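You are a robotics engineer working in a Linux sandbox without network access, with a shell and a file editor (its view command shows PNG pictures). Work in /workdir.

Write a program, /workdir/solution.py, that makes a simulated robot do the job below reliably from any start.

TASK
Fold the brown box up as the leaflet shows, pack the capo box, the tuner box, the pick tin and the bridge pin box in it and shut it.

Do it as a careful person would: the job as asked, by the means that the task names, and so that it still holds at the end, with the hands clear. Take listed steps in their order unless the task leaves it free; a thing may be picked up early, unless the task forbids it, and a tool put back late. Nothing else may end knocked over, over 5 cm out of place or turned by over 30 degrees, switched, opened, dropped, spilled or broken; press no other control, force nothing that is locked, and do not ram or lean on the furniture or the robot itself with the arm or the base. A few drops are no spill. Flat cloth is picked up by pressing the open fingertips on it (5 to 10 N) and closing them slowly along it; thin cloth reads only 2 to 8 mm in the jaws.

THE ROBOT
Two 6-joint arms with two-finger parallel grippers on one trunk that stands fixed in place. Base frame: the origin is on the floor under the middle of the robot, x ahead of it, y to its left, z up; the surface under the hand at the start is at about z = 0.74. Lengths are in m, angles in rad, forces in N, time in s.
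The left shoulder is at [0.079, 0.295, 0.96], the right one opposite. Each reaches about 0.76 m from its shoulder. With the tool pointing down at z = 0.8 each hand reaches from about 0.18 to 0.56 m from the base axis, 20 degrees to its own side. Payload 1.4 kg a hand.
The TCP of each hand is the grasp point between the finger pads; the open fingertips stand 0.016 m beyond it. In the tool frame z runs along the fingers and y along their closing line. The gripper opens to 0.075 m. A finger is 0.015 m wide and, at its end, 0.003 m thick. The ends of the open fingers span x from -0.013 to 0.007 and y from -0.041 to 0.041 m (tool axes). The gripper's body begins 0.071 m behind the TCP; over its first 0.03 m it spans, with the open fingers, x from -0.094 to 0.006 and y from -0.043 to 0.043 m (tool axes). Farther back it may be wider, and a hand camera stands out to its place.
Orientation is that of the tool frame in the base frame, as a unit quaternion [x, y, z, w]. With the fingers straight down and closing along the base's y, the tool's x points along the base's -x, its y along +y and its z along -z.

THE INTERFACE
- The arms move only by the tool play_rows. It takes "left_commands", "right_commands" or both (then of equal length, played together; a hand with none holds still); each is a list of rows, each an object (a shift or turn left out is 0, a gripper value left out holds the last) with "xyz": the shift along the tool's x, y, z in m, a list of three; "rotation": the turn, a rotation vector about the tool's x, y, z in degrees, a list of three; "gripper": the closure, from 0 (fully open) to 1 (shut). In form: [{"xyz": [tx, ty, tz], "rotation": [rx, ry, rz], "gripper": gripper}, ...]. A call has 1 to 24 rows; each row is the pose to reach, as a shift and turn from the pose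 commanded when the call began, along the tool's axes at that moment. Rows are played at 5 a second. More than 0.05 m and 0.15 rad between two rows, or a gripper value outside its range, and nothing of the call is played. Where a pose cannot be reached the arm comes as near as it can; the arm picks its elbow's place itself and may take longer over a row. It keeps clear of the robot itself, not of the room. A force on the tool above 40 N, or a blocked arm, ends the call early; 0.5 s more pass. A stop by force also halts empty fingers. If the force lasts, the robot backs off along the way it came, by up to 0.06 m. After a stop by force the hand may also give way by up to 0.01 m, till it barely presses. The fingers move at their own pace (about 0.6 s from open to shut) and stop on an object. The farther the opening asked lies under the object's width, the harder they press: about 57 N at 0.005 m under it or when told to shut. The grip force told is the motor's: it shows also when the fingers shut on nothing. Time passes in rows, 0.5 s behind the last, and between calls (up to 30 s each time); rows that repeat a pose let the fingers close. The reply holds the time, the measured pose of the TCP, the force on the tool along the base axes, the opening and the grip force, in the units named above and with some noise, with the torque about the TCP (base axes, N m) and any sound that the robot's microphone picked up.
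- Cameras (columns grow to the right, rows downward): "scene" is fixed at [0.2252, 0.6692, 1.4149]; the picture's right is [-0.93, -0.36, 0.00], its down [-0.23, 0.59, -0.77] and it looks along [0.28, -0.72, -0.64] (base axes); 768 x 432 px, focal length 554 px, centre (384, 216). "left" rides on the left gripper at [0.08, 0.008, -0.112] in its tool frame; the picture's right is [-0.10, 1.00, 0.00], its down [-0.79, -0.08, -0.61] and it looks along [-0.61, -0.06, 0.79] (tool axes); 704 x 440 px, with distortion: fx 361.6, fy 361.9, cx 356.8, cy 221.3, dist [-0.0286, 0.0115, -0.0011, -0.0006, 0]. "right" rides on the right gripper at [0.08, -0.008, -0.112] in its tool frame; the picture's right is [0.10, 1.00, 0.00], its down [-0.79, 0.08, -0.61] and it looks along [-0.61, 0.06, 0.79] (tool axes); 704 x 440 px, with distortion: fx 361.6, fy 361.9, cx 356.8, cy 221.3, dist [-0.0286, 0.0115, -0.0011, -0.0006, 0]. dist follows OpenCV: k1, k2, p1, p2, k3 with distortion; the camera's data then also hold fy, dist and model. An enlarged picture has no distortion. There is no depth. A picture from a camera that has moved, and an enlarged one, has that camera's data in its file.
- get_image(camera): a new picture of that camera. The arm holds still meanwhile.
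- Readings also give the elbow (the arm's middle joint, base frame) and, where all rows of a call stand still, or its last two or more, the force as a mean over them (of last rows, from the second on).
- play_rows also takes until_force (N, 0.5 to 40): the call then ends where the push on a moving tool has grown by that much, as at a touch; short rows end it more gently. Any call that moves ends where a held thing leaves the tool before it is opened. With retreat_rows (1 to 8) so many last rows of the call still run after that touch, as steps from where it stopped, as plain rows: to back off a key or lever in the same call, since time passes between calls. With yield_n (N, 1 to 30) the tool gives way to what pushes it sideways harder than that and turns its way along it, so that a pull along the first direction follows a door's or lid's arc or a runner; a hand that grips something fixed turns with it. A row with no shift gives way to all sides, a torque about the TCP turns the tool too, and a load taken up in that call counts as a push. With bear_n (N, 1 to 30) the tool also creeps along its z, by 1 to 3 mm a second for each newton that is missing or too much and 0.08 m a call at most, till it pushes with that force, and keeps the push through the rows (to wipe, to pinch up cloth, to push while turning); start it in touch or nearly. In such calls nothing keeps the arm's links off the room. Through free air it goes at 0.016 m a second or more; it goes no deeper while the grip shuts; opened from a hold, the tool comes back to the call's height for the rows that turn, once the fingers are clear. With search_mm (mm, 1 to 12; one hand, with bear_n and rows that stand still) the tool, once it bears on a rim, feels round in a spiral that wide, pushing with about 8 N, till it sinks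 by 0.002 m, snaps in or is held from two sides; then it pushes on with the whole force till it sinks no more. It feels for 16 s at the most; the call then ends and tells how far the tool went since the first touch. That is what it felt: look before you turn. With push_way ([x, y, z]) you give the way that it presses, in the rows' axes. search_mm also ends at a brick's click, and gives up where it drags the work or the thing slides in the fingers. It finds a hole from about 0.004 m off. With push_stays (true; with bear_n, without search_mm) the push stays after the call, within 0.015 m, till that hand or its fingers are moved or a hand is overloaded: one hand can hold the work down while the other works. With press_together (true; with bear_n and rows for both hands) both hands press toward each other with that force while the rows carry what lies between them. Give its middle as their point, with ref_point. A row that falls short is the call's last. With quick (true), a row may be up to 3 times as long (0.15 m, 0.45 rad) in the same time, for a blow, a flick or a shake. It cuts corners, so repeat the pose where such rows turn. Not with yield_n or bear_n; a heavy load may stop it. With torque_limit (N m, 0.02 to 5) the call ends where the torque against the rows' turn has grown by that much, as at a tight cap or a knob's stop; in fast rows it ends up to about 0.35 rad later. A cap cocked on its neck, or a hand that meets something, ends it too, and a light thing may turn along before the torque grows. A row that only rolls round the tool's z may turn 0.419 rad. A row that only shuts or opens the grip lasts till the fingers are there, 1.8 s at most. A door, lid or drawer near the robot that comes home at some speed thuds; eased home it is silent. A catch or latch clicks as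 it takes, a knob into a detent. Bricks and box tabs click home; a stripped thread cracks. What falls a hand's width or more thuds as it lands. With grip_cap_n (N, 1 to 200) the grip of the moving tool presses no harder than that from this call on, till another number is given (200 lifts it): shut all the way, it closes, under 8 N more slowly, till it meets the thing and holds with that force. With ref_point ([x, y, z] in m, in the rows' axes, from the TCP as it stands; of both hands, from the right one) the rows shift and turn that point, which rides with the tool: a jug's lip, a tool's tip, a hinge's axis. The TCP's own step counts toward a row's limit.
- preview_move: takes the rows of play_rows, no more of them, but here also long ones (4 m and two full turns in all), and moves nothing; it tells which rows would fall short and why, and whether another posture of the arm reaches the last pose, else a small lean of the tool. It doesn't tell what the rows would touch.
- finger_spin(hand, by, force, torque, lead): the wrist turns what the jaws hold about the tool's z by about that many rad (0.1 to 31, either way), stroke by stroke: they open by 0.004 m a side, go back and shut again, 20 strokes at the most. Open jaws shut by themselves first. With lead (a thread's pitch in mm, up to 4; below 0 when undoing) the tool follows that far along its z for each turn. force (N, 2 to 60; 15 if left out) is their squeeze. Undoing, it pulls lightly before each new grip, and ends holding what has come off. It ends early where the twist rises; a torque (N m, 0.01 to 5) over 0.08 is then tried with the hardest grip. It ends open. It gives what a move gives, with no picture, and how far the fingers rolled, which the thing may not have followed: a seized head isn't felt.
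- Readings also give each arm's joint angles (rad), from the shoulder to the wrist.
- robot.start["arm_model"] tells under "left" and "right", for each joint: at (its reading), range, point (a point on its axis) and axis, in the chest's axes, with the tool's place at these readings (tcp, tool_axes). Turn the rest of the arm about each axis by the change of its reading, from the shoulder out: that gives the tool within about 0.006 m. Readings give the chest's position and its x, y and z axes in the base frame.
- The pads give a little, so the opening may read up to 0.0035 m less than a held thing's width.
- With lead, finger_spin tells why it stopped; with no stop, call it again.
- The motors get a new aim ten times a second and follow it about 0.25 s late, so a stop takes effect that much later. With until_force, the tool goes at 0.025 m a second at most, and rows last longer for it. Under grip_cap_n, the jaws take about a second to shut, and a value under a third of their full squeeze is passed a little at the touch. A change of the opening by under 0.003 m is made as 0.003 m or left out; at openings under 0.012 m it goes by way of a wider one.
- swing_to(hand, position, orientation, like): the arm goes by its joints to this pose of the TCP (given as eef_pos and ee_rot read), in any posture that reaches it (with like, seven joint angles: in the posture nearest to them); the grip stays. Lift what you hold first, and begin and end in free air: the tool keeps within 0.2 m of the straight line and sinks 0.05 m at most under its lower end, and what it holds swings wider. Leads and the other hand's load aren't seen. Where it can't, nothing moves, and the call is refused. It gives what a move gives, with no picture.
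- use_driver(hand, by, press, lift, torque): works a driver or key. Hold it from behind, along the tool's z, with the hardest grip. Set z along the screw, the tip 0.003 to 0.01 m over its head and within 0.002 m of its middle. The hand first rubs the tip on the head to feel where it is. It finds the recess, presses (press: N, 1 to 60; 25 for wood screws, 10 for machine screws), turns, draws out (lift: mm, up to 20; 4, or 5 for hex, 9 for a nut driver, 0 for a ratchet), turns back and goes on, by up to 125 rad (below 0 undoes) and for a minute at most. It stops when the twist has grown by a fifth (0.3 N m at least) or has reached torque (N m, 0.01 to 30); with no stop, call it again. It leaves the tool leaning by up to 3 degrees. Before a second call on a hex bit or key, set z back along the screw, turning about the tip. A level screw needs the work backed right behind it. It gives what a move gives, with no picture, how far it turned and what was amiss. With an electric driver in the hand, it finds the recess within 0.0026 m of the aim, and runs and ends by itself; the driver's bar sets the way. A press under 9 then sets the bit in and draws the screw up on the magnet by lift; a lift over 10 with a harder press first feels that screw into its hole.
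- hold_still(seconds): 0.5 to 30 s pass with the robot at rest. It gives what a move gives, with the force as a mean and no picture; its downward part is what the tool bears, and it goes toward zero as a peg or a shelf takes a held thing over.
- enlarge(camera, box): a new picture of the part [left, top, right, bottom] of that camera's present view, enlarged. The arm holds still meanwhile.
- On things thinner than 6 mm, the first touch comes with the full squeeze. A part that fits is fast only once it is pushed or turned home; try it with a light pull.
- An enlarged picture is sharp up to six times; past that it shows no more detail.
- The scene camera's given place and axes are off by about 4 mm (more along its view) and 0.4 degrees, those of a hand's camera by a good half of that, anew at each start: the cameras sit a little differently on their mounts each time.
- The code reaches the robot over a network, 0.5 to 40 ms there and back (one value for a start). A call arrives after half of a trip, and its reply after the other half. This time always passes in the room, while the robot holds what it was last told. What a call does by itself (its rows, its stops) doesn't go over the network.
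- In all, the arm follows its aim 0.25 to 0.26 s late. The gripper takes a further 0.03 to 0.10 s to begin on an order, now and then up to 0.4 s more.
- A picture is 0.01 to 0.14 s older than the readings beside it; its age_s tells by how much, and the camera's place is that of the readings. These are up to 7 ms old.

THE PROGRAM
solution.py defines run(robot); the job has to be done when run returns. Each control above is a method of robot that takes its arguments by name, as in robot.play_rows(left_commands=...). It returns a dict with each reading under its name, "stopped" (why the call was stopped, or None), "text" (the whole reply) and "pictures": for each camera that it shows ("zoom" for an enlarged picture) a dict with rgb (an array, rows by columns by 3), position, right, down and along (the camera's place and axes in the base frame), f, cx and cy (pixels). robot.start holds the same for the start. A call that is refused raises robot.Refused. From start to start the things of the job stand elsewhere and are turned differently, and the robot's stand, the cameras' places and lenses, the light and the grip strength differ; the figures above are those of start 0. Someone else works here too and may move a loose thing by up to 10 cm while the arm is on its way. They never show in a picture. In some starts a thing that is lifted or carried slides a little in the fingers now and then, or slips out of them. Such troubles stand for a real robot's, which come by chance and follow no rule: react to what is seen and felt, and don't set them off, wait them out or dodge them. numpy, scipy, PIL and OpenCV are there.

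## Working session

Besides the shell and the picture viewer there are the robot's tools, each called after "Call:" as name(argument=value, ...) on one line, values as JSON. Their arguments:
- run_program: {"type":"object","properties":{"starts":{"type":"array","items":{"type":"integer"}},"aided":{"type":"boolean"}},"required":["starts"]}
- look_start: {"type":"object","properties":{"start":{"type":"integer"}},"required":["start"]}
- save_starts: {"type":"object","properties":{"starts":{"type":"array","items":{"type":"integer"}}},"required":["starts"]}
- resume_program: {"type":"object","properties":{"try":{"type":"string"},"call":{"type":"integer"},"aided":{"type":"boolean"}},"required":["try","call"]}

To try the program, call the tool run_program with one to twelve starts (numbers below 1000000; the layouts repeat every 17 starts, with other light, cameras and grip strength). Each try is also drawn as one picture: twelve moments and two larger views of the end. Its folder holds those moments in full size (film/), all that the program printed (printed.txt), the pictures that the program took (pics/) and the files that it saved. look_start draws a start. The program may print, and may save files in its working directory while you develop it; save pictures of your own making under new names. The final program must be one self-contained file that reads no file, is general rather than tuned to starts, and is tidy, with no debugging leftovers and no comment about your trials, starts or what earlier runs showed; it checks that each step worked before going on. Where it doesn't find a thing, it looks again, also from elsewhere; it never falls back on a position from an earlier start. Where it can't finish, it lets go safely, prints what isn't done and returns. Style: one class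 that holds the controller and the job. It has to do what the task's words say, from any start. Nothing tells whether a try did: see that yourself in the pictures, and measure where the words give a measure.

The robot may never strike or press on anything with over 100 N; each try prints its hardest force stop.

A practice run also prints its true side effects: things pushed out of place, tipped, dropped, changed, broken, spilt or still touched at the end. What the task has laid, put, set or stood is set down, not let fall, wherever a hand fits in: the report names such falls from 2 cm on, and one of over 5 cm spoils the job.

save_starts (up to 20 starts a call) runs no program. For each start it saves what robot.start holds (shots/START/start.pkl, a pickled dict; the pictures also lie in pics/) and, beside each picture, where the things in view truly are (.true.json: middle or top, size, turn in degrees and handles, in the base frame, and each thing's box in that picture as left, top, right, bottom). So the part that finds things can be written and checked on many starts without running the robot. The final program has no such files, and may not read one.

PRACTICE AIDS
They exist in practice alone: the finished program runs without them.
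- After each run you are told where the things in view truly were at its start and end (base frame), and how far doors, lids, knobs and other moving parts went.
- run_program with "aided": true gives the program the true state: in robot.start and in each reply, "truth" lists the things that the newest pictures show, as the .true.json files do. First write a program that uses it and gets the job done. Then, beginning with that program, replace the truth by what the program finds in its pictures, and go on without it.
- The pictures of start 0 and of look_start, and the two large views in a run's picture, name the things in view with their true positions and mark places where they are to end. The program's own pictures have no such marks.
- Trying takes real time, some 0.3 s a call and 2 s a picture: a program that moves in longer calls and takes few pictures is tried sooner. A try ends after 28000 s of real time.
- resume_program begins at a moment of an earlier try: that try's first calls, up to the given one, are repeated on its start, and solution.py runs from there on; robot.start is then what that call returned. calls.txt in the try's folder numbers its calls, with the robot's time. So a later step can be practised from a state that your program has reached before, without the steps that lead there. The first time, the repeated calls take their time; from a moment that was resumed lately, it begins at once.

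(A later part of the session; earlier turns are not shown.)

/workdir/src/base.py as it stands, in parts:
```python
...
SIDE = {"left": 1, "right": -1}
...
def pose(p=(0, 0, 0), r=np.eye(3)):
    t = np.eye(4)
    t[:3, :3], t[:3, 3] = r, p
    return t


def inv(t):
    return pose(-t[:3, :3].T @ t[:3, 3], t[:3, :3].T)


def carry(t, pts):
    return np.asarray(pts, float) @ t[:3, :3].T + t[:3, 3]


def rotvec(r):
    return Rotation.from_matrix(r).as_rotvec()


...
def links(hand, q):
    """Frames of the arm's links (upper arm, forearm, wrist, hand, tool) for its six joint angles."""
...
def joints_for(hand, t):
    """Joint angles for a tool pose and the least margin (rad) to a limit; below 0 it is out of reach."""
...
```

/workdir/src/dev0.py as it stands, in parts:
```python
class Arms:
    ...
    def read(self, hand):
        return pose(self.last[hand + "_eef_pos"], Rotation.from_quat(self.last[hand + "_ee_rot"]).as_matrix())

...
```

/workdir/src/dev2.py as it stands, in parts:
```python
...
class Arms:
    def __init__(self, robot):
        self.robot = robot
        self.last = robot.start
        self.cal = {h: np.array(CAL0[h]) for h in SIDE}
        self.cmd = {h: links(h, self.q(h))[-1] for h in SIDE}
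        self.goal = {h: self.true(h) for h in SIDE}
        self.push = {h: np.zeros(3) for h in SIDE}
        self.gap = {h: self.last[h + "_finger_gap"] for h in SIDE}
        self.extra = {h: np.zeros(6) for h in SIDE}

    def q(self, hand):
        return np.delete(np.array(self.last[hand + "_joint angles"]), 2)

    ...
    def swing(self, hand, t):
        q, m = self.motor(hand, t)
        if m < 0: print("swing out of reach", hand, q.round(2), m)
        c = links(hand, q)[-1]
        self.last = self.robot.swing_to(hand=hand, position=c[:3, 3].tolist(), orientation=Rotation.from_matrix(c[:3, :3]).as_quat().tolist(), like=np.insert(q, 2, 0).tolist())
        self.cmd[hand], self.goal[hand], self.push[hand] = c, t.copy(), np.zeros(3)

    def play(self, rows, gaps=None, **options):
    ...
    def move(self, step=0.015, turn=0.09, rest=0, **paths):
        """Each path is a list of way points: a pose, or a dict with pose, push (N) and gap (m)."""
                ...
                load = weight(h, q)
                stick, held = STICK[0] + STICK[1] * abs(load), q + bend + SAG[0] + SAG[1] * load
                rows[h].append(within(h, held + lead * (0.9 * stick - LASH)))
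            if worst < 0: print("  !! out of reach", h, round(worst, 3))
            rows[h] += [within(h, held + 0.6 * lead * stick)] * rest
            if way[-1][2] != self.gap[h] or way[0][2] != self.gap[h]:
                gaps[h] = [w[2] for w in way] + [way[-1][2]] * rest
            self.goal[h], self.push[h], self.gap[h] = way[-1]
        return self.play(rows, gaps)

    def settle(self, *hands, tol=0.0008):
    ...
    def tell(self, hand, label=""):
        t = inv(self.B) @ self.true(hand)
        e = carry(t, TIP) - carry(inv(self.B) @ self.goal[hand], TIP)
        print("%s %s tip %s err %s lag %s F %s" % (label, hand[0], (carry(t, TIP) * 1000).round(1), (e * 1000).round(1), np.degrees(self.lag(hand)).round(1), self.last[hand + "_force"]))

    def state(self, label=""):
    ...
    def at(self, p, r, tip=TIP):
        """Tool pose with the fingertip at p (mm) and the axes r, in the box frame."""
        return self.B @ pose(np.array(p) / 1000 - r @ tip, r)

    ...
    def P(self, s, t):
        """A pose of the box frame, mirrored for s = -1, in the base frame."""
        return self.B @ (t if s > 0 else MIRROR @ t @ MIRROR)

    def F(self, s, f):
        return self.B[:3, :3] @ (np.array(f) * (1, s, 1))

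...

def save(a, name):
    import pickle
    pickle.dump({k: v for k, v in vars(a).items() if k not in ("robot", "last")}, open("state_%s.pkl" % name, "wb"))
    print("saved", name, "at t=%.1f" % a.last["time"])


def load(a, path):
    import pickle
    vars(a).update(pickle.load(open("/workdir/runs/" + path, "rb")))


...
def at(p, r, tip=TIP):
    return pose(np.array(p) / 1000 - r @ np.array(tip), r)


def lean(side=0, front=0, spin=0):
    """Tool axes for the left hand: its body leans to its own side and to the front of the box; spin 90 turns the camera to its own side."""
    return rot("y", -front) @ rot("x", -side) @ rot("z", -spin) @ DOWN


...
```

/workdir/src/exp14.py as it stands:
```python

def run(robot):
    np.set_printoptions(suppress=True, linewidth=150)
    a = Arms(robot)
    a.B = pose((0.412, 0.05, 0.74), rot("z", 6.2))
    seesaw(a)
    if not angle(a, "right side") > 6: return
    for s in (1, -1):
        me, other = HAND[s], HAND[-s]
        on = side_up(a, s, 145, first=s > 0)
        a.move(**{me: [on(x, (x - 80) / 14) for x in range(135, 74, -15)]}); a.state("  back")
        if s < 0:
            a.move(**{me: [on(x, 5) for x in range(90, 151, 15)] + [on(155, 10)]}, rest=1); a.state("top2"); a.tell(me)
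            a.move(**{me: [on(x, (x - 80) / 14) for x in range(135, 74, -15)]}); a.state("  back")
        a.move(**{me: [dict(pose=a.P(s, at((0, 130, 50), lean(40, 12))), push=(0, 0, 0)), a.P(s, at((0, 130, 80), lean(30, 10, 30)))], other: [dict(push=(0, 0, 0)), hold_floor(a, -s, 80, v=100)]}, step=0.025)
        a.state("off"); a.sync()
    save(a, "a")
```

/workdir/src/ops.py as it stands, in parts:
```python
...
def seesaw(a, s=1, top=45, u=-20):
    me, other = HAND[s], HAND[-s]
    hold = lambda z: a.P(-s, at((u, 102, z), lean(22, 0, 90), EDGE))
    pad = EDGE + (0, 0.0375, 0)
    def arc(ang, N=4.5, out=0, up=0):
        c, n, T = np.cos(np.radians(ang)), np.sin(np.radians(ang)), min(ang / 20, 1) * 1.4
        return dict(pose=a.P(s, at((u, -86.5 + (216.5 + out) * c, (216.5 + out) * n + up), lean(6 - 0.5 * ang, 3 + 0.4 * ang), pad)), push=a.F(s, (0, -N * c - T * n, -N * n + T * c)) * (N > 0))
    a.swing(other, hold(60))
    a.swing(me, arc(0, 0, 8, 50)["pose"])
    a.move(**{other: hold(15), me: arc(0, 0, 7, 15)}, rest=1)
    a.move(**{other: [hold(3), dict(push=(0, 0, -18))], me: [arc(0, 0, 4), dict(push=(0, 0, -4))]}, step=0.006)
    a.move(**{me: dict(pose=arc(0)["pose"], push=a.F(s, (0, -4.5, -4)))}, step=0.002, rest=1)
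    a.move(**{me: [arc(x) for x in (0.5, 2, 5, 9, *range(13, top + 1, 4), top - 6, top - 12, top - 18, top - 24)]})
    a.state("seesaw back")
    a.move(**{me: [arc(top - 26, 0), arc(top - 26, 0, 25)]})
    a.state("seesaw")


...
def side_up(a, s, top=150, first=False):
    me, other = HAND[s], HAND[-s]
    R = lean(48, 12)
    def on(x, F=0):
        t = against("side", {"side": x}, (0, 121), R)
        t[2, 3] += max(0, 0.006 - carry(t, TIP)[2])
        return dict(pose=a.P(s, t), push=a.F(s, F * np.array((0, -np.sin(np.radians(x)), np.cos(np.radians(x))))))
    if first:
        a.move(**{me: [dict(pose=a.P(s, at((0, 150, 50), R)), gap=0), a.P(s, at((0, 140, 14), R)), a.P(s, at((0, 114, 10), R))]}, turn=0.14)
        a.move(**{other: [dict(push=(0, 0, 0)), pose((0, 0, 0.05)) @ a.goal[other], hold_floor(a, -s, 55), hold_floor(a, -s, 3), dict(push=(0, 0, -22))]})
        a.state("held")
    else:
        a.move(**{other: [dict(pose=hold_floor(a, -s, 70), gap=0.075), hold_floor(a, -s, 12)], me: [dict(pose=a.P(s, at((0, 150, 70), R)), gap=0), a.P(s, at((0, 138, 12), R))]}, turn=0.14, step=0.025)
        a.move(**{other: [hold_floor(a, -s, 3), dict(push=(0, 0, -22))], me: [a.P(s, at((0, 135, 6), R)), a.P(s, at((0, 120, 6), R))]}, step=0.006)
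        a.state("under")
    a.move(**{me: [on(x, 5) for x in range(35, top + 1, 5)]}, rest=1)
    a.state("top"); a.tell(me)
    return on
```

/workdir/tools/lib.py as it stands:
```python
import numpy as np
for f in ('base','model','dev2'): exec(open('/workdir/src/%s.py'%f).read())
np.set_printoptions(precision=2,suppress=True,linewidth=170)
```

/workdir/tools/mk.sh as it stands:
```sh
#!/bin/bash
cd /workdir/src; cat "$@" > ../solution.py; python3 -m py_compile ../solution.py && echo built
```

Call:
run_program(starts=[0], aided=true)

```text
start 0: the program ran to its end; ended at 15 s after 7 calls; force stops 0; side effects: spares box right side is still touched; picture: runs/024_start0/film.png
truly, at the start (base frame, m): brown box middle [0.412, 0.05, 0.741], turned -84.0 degrees; capo box middle [0.492, 0.26, 0.749], turned -39.0 degrees; brown box inside top [0.414, 0.05, 0.743], turned -84.0 degrees; tuner box middle [0.325, -0.184, 0.749], turned -121.0 degrees; pick tin middle [0.646, 0.278, 0.748], turned -124.0 degrees; bridge pin box middle [0.654, -0.116, 0.748], turned 15.0 degrees; brown box left front ear middle [0.306, 0.148, 0.741], turned to -0.0 degrees (shut 90.0, open 0.0); brown box left side middle [0.4, 0.159, 0.741], turned to 0.0 degrees (shut 90.0, open 0.0); brown box left back ear middle [0.491, 0.169, 0.741], turned to 0.0 degrees (shut 90.0, open 0.0); brown box front wall middle [0.321, 0.04, 0.741], turned to -0.0 degrees (shut 90.0, open 0.0); patch lead middle [0.353, -0.4, 0.743]; power lead middle [0.353, -0.488, 0.743]; brown box wall top middle [0.295, 0.037, 0.741], turned to -0.0 degrees (shut 90.0, open 0.0); brown box inner wall middle [0.27, 0.034, 0.741], turned to 0.0 degrees (shut 90.0, open 0.0);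 power lead middle [0.353, -0.312, 0.743]; brown box back wall middle [0.503, 0.06, 0.741], turned to -0.0 degrees (shut 90.0, open 0.0)
truly, at the end (base frame, m): brown box middle [0.412, 0.051, 0.744], turned -84.0 degrees; capo box middle [0.492, 0.26, 0.749], turned -39.0 degrees; brown box inside top [0.414, 0.051, 0.746], turned -84.0 degrees; tuner box middle [0.325, -0.184, 0.749], turned -121.0 degrees; pick tin middle [0.646, 0.278, 0.748], turned -124.0 degrees; bridge pin box middle [0.654, -0.116, 0.748], turned 15.0 degrees; brown box right side middle [0.424, -0.058, 0.741], turned to 1.8 degrees (shut 90.0, open 0.0); brown box right front ear middle [0.331, -0.068, 0.742], turned to 0.4 degrees (shut 90.0, open 0.0); brown box left side middle [0.4, 0.159, 0.748], turned to 0.2 degrees (shut 90.0, open 0.0); brown box right back ear middle [0.515, -0.047, 0.742], turned to 0.1 degrees (shut 90.0, open 0.0); brown box left front ear middle [0.306, 0.148, 0.748], turned to -0.2 degrees (shut 90.0, open 0.0); brown box front wall middle [0.321, 0.04, 0.744], turned to 0.2 degrees (shut 90.0, open 0.0); brown box left back ear middle [0.491, 0.169, 0.748], turned to -0.2 degrees (shut 90.0, open 0.0); brown box wall top middle [0.295, 0.037, 0.744], turned to -0.0 degrees (shut 90.0, open 0.0); brown box back wall middle [0.503, 0.061, 0.744], turned to 0.1 degrees (shut 90.0, open 0.0); brown box inner wall middle [0.27, 0.035, 0.744], turned to -0.0 degrees (shut 90.0, open 0.0)
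truly, parts that move: brown box left front ear turns from 90 (shut) to 0 (open) degrees: -0 at the start, -0.2 to -0 on the way, -0.2 at the end; brown box left side turns from 90 (shut) to 0 (open) degrees: 0 at the start, 0 to 0.2 on the way, 0.2 at the end; brown box left back ear turns from 90 (shut) to 0 (open) degrees: 0 at the start, -0.2 to 0 on the way, -0.2 at the end; brown box front wall turns from 90 (shut) to 0 (open) degrees: -0 at the start, -0 to 0.2 on the way, 0.2 at the end; brown box wall top turns from 90 (shut) to 0 (open) degrees: -0 at the start, -0 to -0 on the way, -0 at the end; brown box inner wall turns from 90 (shut) to 0 (open) degrees: 0 at the start, 0 to 0 on the way, -0 at the end; brown box back wall turns from 90 (shut) to 0 (open) degrees: -0 at the start, -0 to 0.1 on the way, 0.1 at the end; brown box right side turns from 90 (shut) to 0 (open) degrees: 0 at the start, 0 to 1.8 on the way, 1.8 at the end
seesaw back t=13 box [0.412, 0.051, 0.744] -84.0 tilt 2 rs=2
seesaw t=15 box [0.412, 0.051, 0.744] -84.0 tilt 2 rs=2
```

```bash
cd /workdir; python3 - <<'E'
s=open('/workdir/src/ops.py').read()
s=s.replace("min(ang / 20, 1) * 1.4\n","min(ang / 20, 1) * 1.8\n        N = N and N + 4.5 * min(ang / 15, 1)\n").replace("dict(push=(0, 0, -18))","dict(push=(0, 0, -22))")
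s=s.replace('''    a.move(**{me: [arc(x) for x in (0.5, 2, 5, 9, *range(13, top + 1, 4), top - 6, top - 12, top - 18, top - 24)]})
''','''    a.move(**{me: [arc(x) for x in (0.5, 2, 5, 9, *range(13, top + 1, 4))]})
    a.state("seesaw top"); a.tell(me)
    a.move(**{me: [arc(x) for x in (top - 6, top - 12, top - 18, top - 24)]})
''')
open('/workdir/src/ops.py','w').write(s)
E
tools/mk.sh base.py model.py dev2.py ops.py exp14.py
```

```text
built
```

Call:
run_program(starts=[0], aided=true)

```text
start 0: the program ran to its end; ended at 63 s after 23 calls; force stops 1, the hardest at 40 N; side effects: none; picture: runs/025_start0/film.png
truly, at the start (base frame, m): brown box middle [0.412, 0.05, 0.741], turned -84.0 degrees; capo box middle [0.492, 0.26, 0.749], turned -39.0 degrees; brown box inside top [0.414, 0.05, 0.743], turned -84.0 degrees; tuner box middle [0.325, -0.184, 0.749], turned -121.0 degrees; pick tin middle [0.646, 0.278, 0.748], turned -124.0 degrees; bridge pin box middle [0.654, -0.116, 0.748], turned 15.0 degrees; brown box left front ear middle [0.306, 0.148, 0.741], turned to -0.0 degrees (shut 90.0, open 0.0); brown box left side middle [0.4, 0.159, 0.741], turned to 0.0 degrees (shut 90.0, open 0.0); brown box left back ear middle [0.491, 0.169, 0.741], turned to 0.0 degrees (shut 90.0, open 0.0); brown box front wall middle [0.321, 0.04, 0.741], turned to -0.0 degrees (shut 90.0, open 0.0); patch lead middle [0.353, -0.4, 0.743]; power lead middle [0.353, -0.488, 0.743]; brown box wall top middle [0.295, 0.037, 0.741], turned to -0.0 degrees (shut 90.0, open 0.0); brown box inner wall middle [0.27, 0.034, 0.741], turned to 0.0 degrees (shut 90.0, open 0.0); power lead middle [0.353, -0.312, 0.743]; brown box back wall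 middle [0.503, 0.06, 0.741], turned to -0.0 degrees (shut 90.0, open 0.0)
truly, at the end (base frame, m): brown box middle [0.412, 0.049, 0.741], turned -84.0 degrees; capo box middle [0.492, 0.26, 0.749], turned -39.0 degrees; brown box inside top [0.414, 0.049, 0.743], turned -84.0 degrees; tuner box middle [0.325, -0.184, 0.749], turned -121.0 degrees; pick tin middle [0.646, 0.278, 0.748], turned -124.0 degrees; bridge pin box middle [0.654, -0.116, 0.748], turned 15.0 degrees; brown box left side middle [0.4, 0.157, 0.742], turned to 1.2 degrees (shut 90.0, open 0.0); brown box left back ear middle [0.49, 0.167, 0.742], turned to -0.0 degrees (shut 90.0, open 0.0); brown box left front ear middle [0.306, 0.147, 0.742], turned to -0.0 degrees (shut 90.0, open 0.0); brown box right side middle [0.425, -0.059, 0.746], turned to 11.4 degrees (shut 90.0, open 0.0); brown box right back ear middle [0.515, -0.049, 0.746], turned to 0.1 degrees (shut 90.0, open 0.0); brown box front wall middle [0.321, 0.039, 0.742], turned to 0.9 degrees (shut 90.0, open 0.0); brown box back wall middle [0.503, 0.059, 0.742], turned to 0.0 degrees (shut 90.0, open 0.0); brown box wall top middle [0.295, 0.036, 0.742], turned to -0.0 degrees (shut 90.0, open 0.0); brown box right front ear middle [0.331, -0.07, 0.746], turned to 0.4 degrees (shut 90.0, open 0.0); brown box inner wall middle [0.27, 0.033, 0.743], turned to -0.0 degrees (shut 90.0, open 0.0)
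truly, parts that move: brown box left front ear turns from 90 (shut) to 0 (open) degrees: -0 at the start, -0 to -0 on the way, -0 at the end; brown box left side turns from 90 (shut) to 0 (open) degrees: 0 at the start, 0 to 8.9 on the way, 1.2 at the end; brown box left back ear turns from 90 (shut) to 0 (open) degrees: 0 at the start, 0 to 0 on the way, -0 at the end; brown box front wall turns from 90 (shut) to 0 (open) degrees: -0 at the start, -0 to 2.9 on the way, 0.9 at the end; brown box wall top turns from 90 (shut) to 0 (open) degrees: -0 at the start, -0 to -0 on the way, -0 at the end; brown box inner wall turns from 90 (shut) to 0 (open) degrees: 0 at the start, 0 to 0 on the way, -0 at the end; brown box back wall turns from 90 (shut) to 0 (open) degrees: -0 at the start, -0.1 to 11.4 on the way, 0 at the end; brown box right side turns from 90 (shut) to 0 (open) degrees: 0 at the start, 0 to 38.9 on the way, 11.4 at the end
  SHORT ['left hand out of reach, approached as far as the arm can: row 15 (row 15: the arm would meet the other arm; short by 0.009 m and 0.035 rad)']
seesaw top t=12 box [0.414, 0.03, 0.796] -84.0 tilt 39 bw=11 fw=3 ls=9 rs=39
 l tip [-13.7  36.2 134.3] err [ -2.6   5.5 -10.9] lag [ 3.4  3.7 -5.7 -3.6 -3.1  6. ] F [-3.2, 10.4, 3.7]
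seesaw back t=14 box [0.413, 0.045, 0.77] -84.0 tilt 19 bw=4 fw=3 ls=3 rs=19
seesaw t=16 box [0.412, 0.049, 0.751] -84.0 tilt 6 fw=2 ls=1 rs=6
  stopped: stopped in row 12 (left hand): the force on the tool passed its limit at 40 N (the readings are from after the stop); the commanded pose is now the measured one
held t=28 box [0.412, 0.049, 0.741] -83.0 tilt 0 ls=1 rs=11
top t=34 box [0.412, 0.049, 0.741] -83.0 tilt 0 ls=1 rs=11
 l tip [-4.4 67.  14.8] err [-4.4  7.1 -8.8] lag [ 1.   0.7  0.3 -2.   0.3  1.5] F [0.8, -0.2, 1.0]
  back t=36 box [0.412, 0.049, 0.741] -83.0 tilt 0 ls=1 rs=11
off t=40 box [0.412, 0.049, 0.741] -83.0 tilt 0 ls=1 rs=11
under t=47 box [0.412, 0.049, 0.741] -83.0 tilt 0 ls=1 rs=11
top t=53 box [0.412, 0.049, 0.741] -84.0 tilt 0 ls=1 rs=11
 r tip [ 30.3 -31.1  83.2] err [30.3 28.7 59.6] lag [-0.3  6.4  2.   5.9  4.6 -3.8] F [-2.5, -1.2, 1.7]
  back t=54 box [0.412, 0.049, 0.741] -84.0 tilt 0 ls=1 rs=11
top2 t=57 box [0.412, 0.049, 0.741] -84.0 tilt 0 ls=1 rs=11
 r tip [ 23.1 -31.8  56.7] err [23.1 24.9 37.7] lag [-0.5  6.4  2.4  5.3  4.6 -3.8] F [-1.9, -0.5, 1.1]
  back t=59 box [0.412, 0.049, 0.741] -84.0 tilt 0 ls=1 rs=11
off t=63 box [0.412, 0.049, 0.741] -84.0 tilt 0 ls=1 rs=11
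saved a at t=63.2
```

```bash
cd /workdir; cat > src/exp15.py <<'E'

def run(robot):
    import pickle, re, time
    a = Arms(robot)
    a.B = pose((0.38, 0, 0.86))
    rng = np.random.default_rng(2)
    a.swing("left", a.P(1, at((-60, 300, 40), lean(10, 10))))
    data = []
    for k, (side, front, spin, gap) in enumerate(((22, 0, 90, 0.075), (0, 20, 0, 0), (30, 20, 45, 0.04), (10, 0, -20, 0.075), (45, 10, 0, 0), (0, 10, 110, 0))):
        a.swing("right", a.P(-1, at((0, 20, 0), lean(side, front, spin))))
        a.move(right=dict(gap=gap), left=dict(gap=0.075 * (k % 2)), rest=1)
        n = 0
        while n < 30:
            R = lean(rng.uniform(-20, 40), rng.uniform(-5, 40), rng.uniform(-30, 110))
            end = np.array([rng.uniform(-130, 110), rng.uniform(-70, 20), rng.uniform(-60, 90)])
            poses = [a.P(1, at(end + (0, v, 0), R)) for v in np.linspace(230, 0, 24)]
            if min(joints_for("left", t)[1] for t in poses) < 0.05: continue
            ds = [inv(a.cmd["left"]) @ t for t in poses]
            r = robot.preview_move(left_commands=[{"xyz": d[:3, 3].tolist(), "rotation": np.degrees(rotvec(d[:3, :3])).tolist()} for d in ds])
            m = re.search(r"\(row (\d+): ([^;]*); short by ([\d.]+) m and ([\d.]+)", r["text"])
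            data.append(dict(right=a.q("right"), gaps=(a.gap["left"], gap), poses=poses, row=int(m[1]) if m else None, why=m[2] if m else r["text"], short=(float(m[3]), float(m[4])) if m else None))
            n += 1
    pickle.dump(data, open("clear.pkl", "wb"))
    print(a.last["time"], set(d["why"] for d in data), sum(d["row"] is None for d in data))
E
tools/mk.sh base.py model.py dev2.py exp15.py
```

```text
built
```

Call:
run_program(starts=[0])

```text
start 0: the program ran to its end; ended at 19 s after 193 calls; force stops 0; side effects: none; picture: runs/026_start0/film.png
truly, at the start (base frame, m): brown box middle [0.412, 0.05, 0.741], turned -84.0 degrees; capo box middle [0.492, 0.26, 0.749], turned -39.0 degrees; brown box inside top [0.414, 0.05, 0.743], turned -84.0 degrees; tuner box middle [0.325, -0.184, 0.749], turned -121.0 degrees; pick tin middle [0.646, 0.278, 0.748], turned -124.0 degrees; bridge pin box middle [0.654, -0.116, 0.748], turned 15.0 degrees; brown box left front ear middle [0.306, 0.148, 0.741], turned to -0.0 degrees (shut 90.0, open 0.0); brown box left side middle [0.4, 0.159, 0.741], turned to 0.0 degrees (shut 90.0, open 0.0); brown box left back ear middle [0.491, 0.169, 0.741], turned to 0.0 degrees (shut 90.0, open 0.0); brown box front wall middle [0.321, 0.04, 0.741], turned to -0.0 degrees (shut 90.0, open 0.0); patch lead middle [0.353, -0.4, 0.743]; power lead middle [0.353, -0.488, 0.743]; brown box wall top middle [0.295, 0.037, 0.741], turned to -0.0 degrees (shut 90.0, open 0.0); brown box inner wall middle [0.27, 0.034, 0.741], turned to 0.0 degrees (shut 90.0, open 0.0); power lead middle [0.353, -0.312, 0.743]; brown box back wall middle [0.503, 0.06, 0.741], turned to -0.0 degrees (shut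 90.0, open 0.0)
truly, at the end (base frame, m): brown box middle [0.412, 0.05, 0.741], turned -84.0 degrees; capo box middle [0.492, 0.26, 0.749], turned -39.0 degrees; brown box inside top [0.414, 0.05, 0.743], turned -84.0 degrees; pick tin middle [0.646, 0.278, 0.748], turned -124.0 degrees; bridge pin box middle [0.654, -0.116, 0.748], turned 15.0 degrees; brown box right side middle [0.424, -0.058, 0.741], turned to 0.0 degrees (shut 90.0, open 0.0); brown box right front ear middle [0.331, -0.069, 0.741], turned to -0.0 degrees (shut 90.0, open 0.0); brown box front wall middle [0.321, 0.04, 0.741], turned to -0.0 degrees (shut 90.0, open 0.0); brown box wall top middle [0.295, 0.037, 0.741], turned to -0.0 degrees (shut 90.0, open 0.0); brown box inner wall middle [0.27, 0.034, 0.741], turned to 0.0 degrees (shut 90.0, open 0.0); brown box right back ear middle [0.515, -0.048, 0.741], turned to 0.0 degrees (shut 90.0, open 0.0); brown box back wall middle [0.503, 0.06, 0.741], turned to -0.0 degrees (shut 90.0, open 0.0); brown box left side middle [0.4, 0.159, 0.741], turned to 0.0 degrees (shut 90.0, open 0.0); brown box left front ear middle [0.306, 0.148, 0.741], turned to -0.0 degrees (shut 90.0, open 0.0); brown box left back ear middle [0.491, 0.169, 0.741], turned to 0.0 degrees (shut 90.0, open 0.0); brown box right lid wing middle [0.603, -0.028, 0.741], turned to 0.0 degrees (shut 90.0, open 0.0)
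truly, parts that move: brown box left front ear turns from 90 (shut) to 0 (open) degrees: -0 at the start, -0 to -0 on the way, -0 at the end; brown box left side turns from 90 (shut) to 0 (open) degrees: 0 at the start, 0 to 0 on the way, 0 at the end; brown box left back ear turns from 90 (shut) to 0 (open) degrees: 0 at the start, 0 to 0 on the way, 0 at the end; brown box front wall turns from 90 (shut) to 0 (open) degrees: -0 at the start, -0 to -0 on the way, -0 at the end; brown box wall top turns from 90 (shut) to 0 (open) degrees: -0 at the start, -0 to -0 on the way, -0 at the end; brown box inner wall turns from 90 (shut) to 0 (open) degrees: 0 at the start, 0 to 0 on the way, 0 at the end; brown box back wall turns from 90 (shut) to 0 (open) degrees: -0 at the start, -0 to -0 on the way, -0 at the end; brown box right front ear turns from 90 (shut) to 0 (open) degrees: -0 at the start, -0 to -0 on the way, -0 at the end
18.7 {'every row is in reach', "the arm would meet the robot's body", 'the arm would meet the other arm'} 73
```

```bash
cd /workdir; cat > tools/clearfit.py <<'E'
exec(open('/workdir/tools/lib.py').read())
import pickle
from scipy.optimize import least_squares
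D=pickle.load(open('runs/026_start0/clear.pkl','rb'))
# link index (0 upper,1 fore,2 wrist,3 palm,4 tool), p0, p1, r, follows gap (y sign)
C=[(4,(0,2,10),(-3,10,-52),9,1),(4,(0,2,10),(-85,10,-55),9,1),(4,(-3,12,-58),(-85,12,-58),14,1),
   (4,(-44,-25,-75),(-44,25,-75),30,0),(4,(-44,0,-90),(-44,0,-170),33,0),(4,(-44,0,-123),(80,0,-120),10,0),(4,(85,0,-118),(88,0,-122),24,0),
   (2,(0,0,0),(0,0,-70),38,0),(2,(0,0,-74),(45,0,-74),33,0),(1,(0,0,60),(245,0,60),38,0)]
x0=np.array([[*c[1],*c[2],c[3]] for c in C],float)
def segs(X,F,gap):
    A=[];R=[]
    for c,x in zip(C,X):
        for s in ((1,-1) if c[4] else (1,)):
            p=x[:6].reshape(2,3)/1000*(1,s,1)+(0,s*c[4]*gap/2,0)
            A.append(np.einsum('nij,kj->nki',F[:,c[0],:3,:3],p) if np.ndim(gap)==0 else None); A[-1]=A[-1]+F[:,c[0],None,:3,3]; R.append(x[6]/1000)
    return np.stack(A,1),np.array(R)
def segdist(a,b):
    p,u=a[:,:,None,0],(a[:,:,1]-a[:,:,0])[:,:,None]; q,v=b[:,None,:,0],(b[:,:,1]-b[:,:,0])[:,None]
    w=p-q; A=(u*u).sum(-1)+1e-12;B=(u*v).sum(-1);Cc=(v*v).sum(-1)+1e-12;Dd=(u*w).sum(-1);E=(v*w).sum(-1)
    s=np.clip((B*E-Cc*Dd)/(A*Cc-B*B+1e-14),0,1); t=np.clip((B*s+E)/Cc,0,1); s=np.clip((B*t-Dd)/A,0,1)
    return np.linalg.norm(w+s[...,None]*u-t[...,None]*v,axis=-1)
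groups={}
for d in D:
    if d['row'] is None: T,kind=d['poses'][::-3],0
    elif 'other arm' in d['why'] and d['row']>1 and d['short'][0]<0.013: T,kind=[pose((0,d['short'][0],0))@d['poses'][d['row']-1]],1
    else: print(d['row'],d['why'],d['short']); continue
    for t in T: groups.setdefault(d['gaps'],[]).append((np.array(links('left',joints_for('left',t)[0])),np.array(links('right',d['right'])),kind))
def dist(X):
    out=[];K=[];W=[]
    for g,L in groups.items():
        a,r=segs(X,np.array([l[0] for l in L]),g[0]); b,_=segs(X,np.array([l[1] for l in L]),g[1])
        d=(segdist(a,b)-r[:,None]-r[None]).reshape(len(L),-1); out.append(d.min(1)); W.append(d.argmin(1)); K+=[l[2] for l in L]
    return np.concatenate(out)*1000,np.array(K),np.concatenate(W)
d,K,W=dist(x0); n=13
print(K.sum()); print(sorted([(int(w//n),int(w%n),int(x)) for x,w in zip(d[K==1],W[K==1])])); print('free min',np.sort(d[K==0])[:8])
def f(x):
    X=x.reshape(x0.shape); d,K,_=dist(X); return np.r_[np.where(K==1,d,np.minimum(d,0)),(x-x0.ravel())/6]
r=least_squares(f,x0.ravel(),loss='soft_l1',f_scale=3,max_nfev=40)
X=r.x.reshape(x0.shape); d,K,W=dist(X); print(X.round(0)); print(np.sort(d[K==1]).round(0)); print(np.sort(d[K==0])[:8])
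E
python3 tools/clearfit.py
```

```text
21 the arm would meet the other arm (0.013, 0.0)
10 the arm would meet the other arm (0.013, 0.0)
17 the arm would meet the other arm (0.013, 0.0)
1 the arm would meet the robot's body (0.022, 0.105)
23 the arm would meet the other arm (0.013, 0.0)
1 the arm would meet the other arm (0.023, 0.157)
19 the arm would meet the other arm (0.013, 0.0)
100
[(1, 5, -22), (1, 5, -22), (1, 6, -16), (1, 6, 10), (1, 6, 16), (2, 4, -17), (2, 5, -1), (3, 4, -8), (3, 4, 4), (3, 5, -1), (3, 5, 5), (3, 5, 6), (3, 5, 8), (3, 5, 8), (3, 6, -21), (3, 6, -13), (3, 6, -1), (3, 6, 4), (3, 6, 13), (4, 0, -17), (4, 5, -18), (4, 6, -20), (4, 6, 0), (4, 6, 6), (4, 7, -19), (4, 8, 9), (4, 11, -10), (4, 11, 25), (4, 11, 26), (5, 0, -7), (5, 2, -14), (5, 2, -8), (5, 3, -20), (5, 3, -7), (5, 3, -2), (5, 3, 5), (5, 4, -25), (5, 4, -21), (5, 4, -7), (5, 4, 5), (5, 4, 31), (5, 5, 21), (5, 6, -35), (5, 6, -12), (5, 6, -11), (5, 6, -11), (5, 6, -2), (5, 6, 0), (5, 6, 0), (5, 6, 7), (5, 6, 8), (5, 6, 10), (5, 6, 13), (5, 7, 25), (5, 8, -17), (5, 8, 11), (5, 8, 18), (5, 9, 17), (5, 10, -6), (5, 10, -3), (5, 11, -5), (5, 11, 14), (6, 2, -38), (6, 2, -34), (6, 2, -25), (6, 2, -17), (6, 2, -16), (6, 2, -8), (6, 2, -6), (6, 2, -6), (6, 4, -32), (6, 4, -30), (6, 4, -23), (6, 4, -20), (6, 4, 11), (6, 8, -30), (6, 9, -17), (7, 4, -34), (7, 4, -12), (7, 4, -12), (7, 9, -35), (9, 7, -31), (10, 11, 23), (10, 11, 29), (11, 4, -3), (11, 4, -1), (11, 4, 1), (11, 4, 15), (11, 6, 30), (11, 9, -12), (11, 9, 3), (11, 9, 4), (11, 10, 14), (11, 10, 29), (11, 10, 32), (11, 11, 20), (11, 11, 23), (11, 11, 30), (11, 11, 38), (12, 11, 20)]
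free min [-42.42 -40.98 -39.95 -36.66 -36.4  -36.15 -36.05 -32.67]
[[   1.    4.   11.   -6.   31.  -52.    1.]
 [  -2.   13.   13.  -87.   18.  -47.    1.]
 [  16.   15.  -70.  -99.   14.  -78.    2.]
 [ -58.  -32.  -73.  -34.   46.  -79.    0.]
 [ -41.    6.  -96.  -43.    1. -170.    8.]
 [ -44.   -2. -121.   79.    8. -124.   -1.]
 [  89.    3. -124.   89.   -1. -125.    4.]
 [  -3.    4.    0.    9.   -6.  -58.   44.]
 [   4.   -6.  -53.   66.   -2.  -76.   36.]
 [  -0.    1.   60.  245.    4.   58.   39.]]
[-10.  -6.  -5.  -4.  -4.  -4.  -4.  -3.  -3.  -3.  -2.  -2.  -2.  -2.  -2.  -2.  -2.  -2.  -2.  -2.  -2.  -2.  -2.  -2.  -1.  -1.  -1.  -1.  -1.  -1.  -1.  -1.  -1.
  -1.  -1.  -1.  -0.  -0.  -0.  -0.  -0.  -0.  -0.  -0.  -0.  -0.  -0.  -0.  -0.   0.   0.   0.   0.   0.   0.   0.   0.   0.   0.   0.   0.   0.   1.   1.   1.   1.
   1.   1.   1.   1.   1.   1.   1.   1.   1.   2.   2.   2.   2.   2.   2.   2.   2.   2.   3.   4.   4.   5.   5.   6.   6.   7.   7.   7.   8.   9.  12.  14.  15.
  17.]
[-3.64 -2.23 -1.18 -1.17 -1.   -1.   -0.83 -0.8 ]
```

```bash
cd /workdir; python3 - <<'E'
s=open('tools/clearfit.py').read()
a=s.index('C=[');b=s.index('x0=')
for C in ('''C=[(4,(-44,0,-166),(-44,0,-60),30,0),(4,(-44,0,-60),(0,0,0),20,0),(2,(0,0,0),(0,0,-74),45,0),(1,(0,0,60),(245,0,60),40,0)]
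''','''C=[(4,(-44,0,-166),(0,0,0),30,0),(2,(0,0,0),(0,0,-74),45,0),(2,(0,0,-74),(60,0,-74),35,0),(1,(0,0,60),(245,0,60),40,0)]
'''):
    t=s[:a]+C+s[b:]
    t=t.replace("print(d['row'],d['why'],d['short']); ","").replace("n=13","n=4").replace("print(K.sum()); print(sorted([(int(w//n),int(w%n),int(x)) for x,w in zip(d[K==1],W[K==1])]));","").replace("/6]","/12]").replace("print(np.sort(d[K==1]).round(0))","print(np.percentile(d[K==1],[0,5,25,50,75,95,100]),np.bincount(W[K==1]))")
    exec(t)
E
```

```text
Traceback (most recent call last):
  File "<stdin>", line 8, in <module>
  File "<string>", line 33
    print('free min',np.sort(d[K==0])[:8])
IndentationError: unexpected indent
```

```bash
cd /workdir; python3 - <<'E'
s=open('tools/clearfit.py').read()
a=s.index('C=[');b=s.index('x0=')
for C in ('''C=[(4,(-44,0,-166),(-44,0,-60),30,0),(4,(-44,0,-60),(0,0,0),20,0),(2,(0,0,0),(0,0,-74),45,0),(1,(0,0,60),(245,0,60),40,0)]
''','''C=[(4,(-44,0,-166),(0,0,0),30,0),(2,(0,0,0),(0,0,-74),45,0),(2,(0,0,-74),(60,0,-74),35,0),(1,(0,0,60),(245,0,60),40,0)]
''','''C=[(4,(-44,0,-166),(-44,0,-80),20,0),(4,(-3,15,-55),(0,3,10),3,1),(4,(-88,15,-55),(0,3,10),3,1),(4,(-88,15,-55),(-3,15,-55),3,1),(2,(0,0,0),(0,0,-74),40,0),(2,(0,0,-74),(60,0,-74),35,0),(1,(0,0,60),(245,0,60),40,0)]
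'''):
    t=s[:a]+C+s[b:]
    t=t.replace("print(d['row'],d['why'],d['short']); ","").replace("n=13","n=4").replace("print(K.sum()); print(sorted([(int(w//n),int(w%n),int(x)) for x,w in zip(d[K==1],W[K==1])])); ","").replace("/6]","/12]").replace("print(np.sort(d[K==1]).round(0))","print(np.percentile(d[K==1],[0,5,25,50,75,95,100]),np.bincount(W[K==1]))")
    exec(t)
E
```

```text
free min [-30.96 -14.04 -10.76  -6.81  -3.14  -1.46   0.95   2.78]
[[  17.    1. -166. -100.  -22.  -66.   14.]
 [ -14.   49. -105.    4.  -70.   24.    4.]
 [  -8.   10.   -3.   53.   -4.  -67.   43.]
 [   2.   17.   75.  273.   -7.   72.   48.]]
[-23.17  -5.66  -1.98   0.27   4.87  15.21  39.76] [10  4 11  0  5  5  0  0 15  4 31  1  0  0 13  1]
[-10.37  -8.66  -6.97  -4.03  -2.41  -2.08  -1.98  -1.73]
free min [-54.45 -33.31 -20.35 -20.16 -18.53 -18.07 -15.89 -14.75]
[[ -40.    1. -129.  -49.  -19.  -85.   38.]
 [  -5.   21.  -11.  -38.    7.  -97.   37.]
 [  -2.   -8.  -40.   39.   -5.  -81.   50.]
 [   0.   -1.   60.  245.   -3.   59.   46.]]
[-21.52 -10.27  -3.5    0.23   5.57  30.42  35.59] [ 8  1 16  0  0  1  0  0 15 23 35  0  0  0  1]
[-15.81  -7.27  -7.18  -3.88  -2.02  -0.87  -0.32  -0.12]
free min [-6.58 -6.31 -5.95 -5.84 -5.59 -5.36 -5.2  -4.96]
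[[ -44.    0. -166.  -47.   14.  -81.    7.]
 [  15.   39.  -57.    0.  -10.    7.    2.]
 [ -92.   14.  -47.   -1.    3.   14.    1.]
 [-101.   22.  -79.   42.   17.  -89.    2.]
 [ -15.   -1.   -9.    9.   -5.  -60.   42.]
 [   9.   -5.  -46.   69.   -0.  -77.   34.]
 [   0.   -1.   60.  263.    4.   66.   41.]]
[-9.43 -4.91 -1.39  0.14  2.08  9.52 22.93] [ 0  0  0  0  0  2  0  0  0  0  0  0  0  0  0  0  0  0  0  0  0  0  0  0  1  1  0  0  1  0  0  0  0  0  0  0  0  0  1  0  0  0  0  0  0  2  3  1  3  0  0  0  0  1  0  2
  0  3  1  0  2  3  0  1  1  5  1  1  6  0  0  1  0  2  0  4  0  0 11  0  0  1  0  0  0  4  0 10 17  6  0  0  0  0  0  0  0  1  1]
[-1.86 -1.47 -1.39 -1.37 -1.35 -1.3  -1.3  -1.08]
```

```bash
cd /workdir; cat >> src/model.py <<'E'


# Capsules round the arm: link, two ends (mm), radius, and whether it rides on a finger.
SHELL = [(4, (3, 1, 12), (0, 12, -52), 8, 1), (4, (-3, 1, 12), (-88, 12, -52), 8, 1), (4, (2, 12, -62), (-90, 12, -62), 14, 1),
         (4, (-44, -22, -80), (-44, 22, -80), 26, 0), (4, (-44, 0, -95), (-44, 0, -170), 32, 0), (4, (-44, 0, -123), (80, 0, -121), 9, 0),
         (4, (86, 0, -119), (88, 0, -122), 22, 0), (2, (-8, 0, 0), (9, 0, -60), 46, 0), (2, (6, 0, -50), (68, 0, -77), 37, 0), (1, (0, 0, 60), (250, 0, 62), 42, 0)]


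def shell(hand, q, gap):
    frames = links(hand, q)
    parts = [(carry(frames[k], (np.array([a, b]) + (0, rides * gap * 500, 0)) * (1, s, 1) / 1000), r / 1000) for k, a, b, r, rides in SHELL for s in (1, -1)[:1 + rides]]
    return np.array([p[0] for p in parts]), np.array([p[1] for p in parts])


def apart(one, two):
    """Least distance between two sets of capsules."""
    (a, ra), (b, rb) = one, two
    u, v, w = (a[:, 1] - a[:, 0])[:, None], (b[:, 1] - b[:, 0])[None], a[:, None, 0] - b[None, :, 0]
    uu, uv, vv, uw, vw = ((x * y).sum(-1) for x, y in ((u, u), (u, v), (v, v), (u, w), (v, w)))
    s = np.clip((uv * vw - vv * uw) / (uu * vv - uv * uv + 1e-14), 0, 1)
    t = np.clip((uv * s + vw) / vv, 0, 1)
    s = np.clip((uv * t - uw) / uu, 0, 1)
    return (np.linalg.norm(w + s[..., None] * u - t[..., None] * v, axis=-1) - ra[:, None] - rb).min()
E
python3 - <<'E'
s=open('/workdir/src/dev2.py').read()
s=s.replace('''        return self.play(rows, gaps)
''','''        n = len(next(iter(rows.values())))
        c = [apart(*[shell(h, joints_for(h, fine[h][min(k, len(fine[h]) - 1)][0] if h in rows else self.goal[h])[0], gaps[h][k] if h in gaps else self.gap[h]) for h in SIDE]) for k in range(n)]
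        self.log.append((min(c), min(joints_for(h, w[0])[1] for h in fine for w in fine[h])))
        if min(c) < 0.004: print("  !! arms close %.0f at row %d of %d" % (min(c) * 1000, np.argmin(c) + 1, n))
        return self.play(rows, gaps)
''').replace('''        self.extra = {h: np.zeros(6) for h in SIDE}''','''        self.log = []''')
s=s.replace('''        a.last = x''','')
s=s.replace('''def save(a, name):
''','''def save(a, name):
    if "dry" in a.last: return
''')
open('/workdir/src/dev2.py','w').write(s)
E
cat > tools/dry.py <<'E'
# dry.py [x y yaw]: runs solution.py against a robot that follows its commands exactly
import sys, pickle, numpy as np
src=open('/workdir/solution.py').read(); G={}; exec(src,G)
from scipy.spatial.transform import Rotation
class Fake:
    Refused=RuntimeError
    def __init__(s,box):
        s.start=dict(pickle.load(open('/workdir/shots/0/start.pkl','rb')),dry=1,stopped=None,text='')
        s.start['truth']=[dict(name='brown box',centre=[box[0],box[1],0.741],yaw=box[2]-90,tilt=0)]
        s.r=dict(s.start); s.T={h:G['links'](h,np.delete(s.r[h+'_joint angles'],2))[-1] for h in ('left','right')}
    def put(s,h,t):
        s.T[h]=t; s.r={**s.r,h+'_joint angles':np.insert(G['joints_for'](h,t)[0],2,0)}
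    def play_rows(s,**k):
        for h in ('left','right'):
            if h+'_commands' in k:
                w=k[h+'_commands'][-1]; s.put(h,s.T[h]@G['pose'](w['xyz'],Rotation.from_rotvec(np.radians(w['rotation'])).as_matrix())); n=len(k[h+'_commands'])
        s.r['time']+=n/5+.5; return s.r
    def swing_to(s,hand,position,orientation,like=None):
        s.put(hand,G['pose'](position,Rotation.from_quat(orientation).as_matrix())); s.r['time']+=1.5; return s.r
    def __getattr__(s,n): return lambda **k: s.r
box=[float(x) for x in sys.argv[1:4]] or [0.412,0.05,6.2]
A=G['Arms']; st=A.state
def state(a,label=''):
    if a.log: print('%-14s clear %4.0f reach %5.2f t=%.0f'%(label,min(l[0] for l in a.log)*1000,min(l[1] for l in a.log),a.last['time']))
    a.log=[]
A.state=state; A.tell=lambda *a,**k:None; G['angle']=lambda a,n:45.0
ld=G['load']
def load(a,p):
    ld(a,p); a.log=[]
    for h in a.cmd: a.robot.put(h,a.cmd[h])
    a.last=a.robot.r
G['load']=load
G['run'](Fake(box))
E
sed -i 's/lean(22, 0, 90), EDGE/lean(33, 0, 90), EDGE/; s/lean(6 - 0.5 \* ang, 3 + 0.4 \* ang)/lean(6 - 0.25 * ang, 3 + 0.4 * ang)/' src/ops.py; sed -i 's/^    a.B = pose((0.412.*/    a.sync()/' src/exp14.py; tools/mk.sh base.py model.py dev2.py ops.py exp14.py; python3 tools/dry.py;  python3 tools/dry.py 0.463 0.014 -9
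```

```text
built
seesaw top     clear   53 reach  0.48 t=12
seesaw back    clear   55 reach  0.52 t=14
seesaw         clear   76 reach  0.70 t=16
held           clear   88 reach  0.40 t=28
top            clear   33 reach  0.72 t=34
  back         clear   36 reach  0.74 t=35
off            clear   68 reach  0.44 t=39
under          clear   93 reach  0.53 t=46
top            clear   33 reach  0.68 t=52
  back         clear   36 reach  0.68 t=54
top2           clear   30 reach  0.68 t=56
  back         clear   32 reach  0.68 t=59
off            clear   68 reach  0.61 t=62
seesaw top     clear   53 reach  0.25 t=12
seesaw back    clear   55 reach  0.26 t=14
seesaw         clear   76 reach  0.32 t=16
held           clear   88 reach  0.31 t=28
top            clear   33 reach  0.36 t=34
  back         clear   36 reach  0.38 t=35
off            clear   68 reach  0.36 t=39
under          clear   93 reach  0.34 t=46
top            clear   33 reach  0.79 t=52
  back         clear   36 reach  0.80 t=53
top2           clear   30 reach  0.78 t=56
  back         clear   32 reach  0.79 t=58
off            clear   68 reach  0.39 t=62
```

Call:
run_program(starts=[0], aided=true)

```text
start 0: the program ran to its end; ended at 63 s after 23 calls; force stops 0; side effects: none; picture: runs/027_start0/film.png
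truly, at the start (base frame, m): brown box middle [0.412, 0.05, 0.741], turned -84.0 degrees; capo box middle [0.492, 0.26, 0.749], turned -39.0 degrees; brown box inside top [0.414, 0.05, 0.743], turned -84.0 degrees; tuner box middle [0.325, -0.184, 0.749], turned -121.0 degrees; pick tin middle [0.646, 0.278, 0.748], turned -124.0 degrees; bridge pin box middle [0.654, -0.116, 0.748], turned 15.0 degrees; brown box left front ear middle [0.306, 0.148, 0.741], turned to -0.0 degrees (shut 90.0, open 0.0); brown box left side middle [0.4, 0.159, 0.741], turned to 0.0 degrees (shut 90.0, open 0.0); brown box left back ear middle [0.491, 0.169, 0.741], turned to 0.0 degrees (shut 90.0, open 0.0); brown box front wall middle [0.321, 0.04, 0.741], turned to -0.0 degrees (shut 90.0, open 0.0); patch lead middle [0.353, -0.4, 0.743]; power lead middle [0.353, -0.488, 0.743]; brown box wall top middle [0.295, 0.037, 0.741], turned to -0.0 degrees (shut 90.0, open 0.0); brown box inner wall middle [0.27, 0.034, 0.741], turned to 0.0 degrees (shut 90.0, open 0.0); power lead middle [0.353, -0.312, 0.743]; brown box back wall middle [0.503, 0.06, 0.741], turned to -0.0 degrees (shut 90.0, open 0.0)
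truly, at the end (base frame, m): brown box middle [0.414, 0.044, 0.741], turned -84.0 degrees; capo box middle [0.492, 0.26, 0.749], turned -39.0 degrees; brown box inside top [0.416, 0.044, 0.743], turned -84.0 degrees; tuner box middle [0.325, -0.184, 0.749], turned -121.0 degrees; pick tin middle [0.646, 0.278, 0.748], turned -124.0 degrees; bridge pin box middle [0.654, -0.116, 0.748], turned 15.0 degrees; brown box left side middle [0.403, 0.142, 0.761], turned to 57.5 degrees (shut 90.0, open 0.0); brown box right side middle [0.424, -0.047, 0.764], turned to 78.7 degrees (shut 90.0, open 0.0); brown box left back ear middle [0.494, 0.151, 0.76], turned to -0.0 degrees (shut 90.0, open 0.0); brown box right front ear middle [0.33, -0.059, 0.763], turned to -4.1 degrees (shut 90.0, open 0.0); brown box left front ear middle [0.31, 0.131, 0.76], turned to -0.0 degrees (shut 90.0, open 0.0); brown box right back ear middle [0.514, -0.039, 0.763], turned to -4.1 degrees (shut 90.0, open 0.0); brown box back wall middle [0.505, 0.054, 0.741], turned to 0.0 degrees (shut 90.0, open 0.0); brown box front wall middle [0.323, 0.034, 0.742], turned to 0.2 degrees (shut 90.0, open 0.0); brown box wall top middle [0.297, 0.031, 0.742], turned to -0.0 degrees (shut 90.0, open 0.0); brown box inner wall middle [0.272, 0.028, 0.742], turned to -0.0 degrees (shut 90.0, open 0.0)
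truly, parts that move: brown box left front ear turns from 90 (shut) to 0 (open) degrees: -0 at the start, -0 to -0 on the way, -0 at the end; brown box left side turns from 90 (shut) to 0 (open) degrees: 0 at the start, 0 to 111.6 on the way, 57.5 at the end; brown box left back ear turns from 90 (shut) to 0 (open) degrees: 0 at the start, 0 to 0 on the way, -0 at the end; brown box front wall turns from 90 (shut) to 0 (open) degrees: -0 at the start, -0 to 3.1 on the way, 0.2 at the end; brown box wall top turns from 90 (shut) to 0 (open) degrees: -0 at the start, -0 to -0 on the way, -0 at the end; brown box inner wall turns from 90 (shut) to 0 (open) degrees: 0 at the start, 0 to 0 on the way, -0 at the end; brown box back wall turns from 90 (shut) to 0 (open) degrees: -0 at the start, -0 to 12 on the way, 0 at the end; brown box right side turns from 90 (shut) to 0 (open) degrees: 0 at the start, 0 to 142.4 on the way, 78.7 at the end
seesaw top t=12 box [0.414, 0.028, 0.799] -83.0 tilt 42 bw=12 fw=3 ls=11 rs=41
 l tip [-17.3  29.6 147.8] err [-3.7  0.3 -4.1] lag [ 2.   2.1 -1.8 -5.9 -5.1  3.6] F [-3.7, 9.7, 3.8]
seesaw back t=14 box [0.413, 0.044, 0.773] -84.0 tilt 21 bw=5 fw=3 ls=4 rs=21
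seesaw t=16 box [0.412, 0.049, 0.751] -84.0 tilt 6 fw=2 ls=1 rs=6
held t=27 box [0.414, 0.044, 0.741] -84.0 tilt 0 fw=1 ls=16 rs=12
top t=34 box [0.414, 0.043, 0.741] -84.0 tilt 0 fw=1 ls=107 rs=12
 l tip [-0.9 77.2 10.3] err [ -0.9  17.3 -13.3] lag [ 1.9  1.1 -0.6 -2.  -2.   1.5] F [-2.8, 7.8, 4.7]
  back t=35 box [0.414, 0.043, 0.741] -84.0 tilt 0 fw=1 ls=60 rs=12
off t=39 box [0.414, 0.043, 0.741] -84.0 tilt 0 fw=1 ls=58 rs=12
under t=46 box [0.414, 0.043, 0.741] -84.0 tilt 0 fw=1 ls=58 rs=15
top t=52 box [0.414, 0.044, 0.741] -84.0 tilt 0 ls=58 rbe=-3 rfe=-4 rs=136
 r tip [ -3.4 -62.3  25.7] err [-3.4 -2.4  2.2] lag [ 1.2  2.1 -0.1 -1.4  2.2  0.2] F [-3.8, -4.4, 6.1]
  back t=54 box [0.414, 0.044, 0.741] -84.0 tilt 0 ls=58 rbe=-1 rfe=-1 rs=73
top2 t=57 box [0.414, 0.044, 0.741] -84.0 tilt 0 ls=58 rbe=-15 rfe=-15 rs=142
 r tip [ -5.1 -57.9  23.5] err [-5.1 -1.2  4.5] lag [ 1.5  3.7  0.6 -0.3  5.8 -1.1] F [-1.9, -6.8, 11.8]
  back t=59 box [0.414, 0.044, 0.741] -84.0 tilt 0 ls=58 rbe=-4 rfe=-4 rs=79
off t=63 box [0.414, 0.044, 0.741] -84.0 tilt 0 ls=58 rbe=-4 rfe=-4 rs=79
saved a at t=62.8
```

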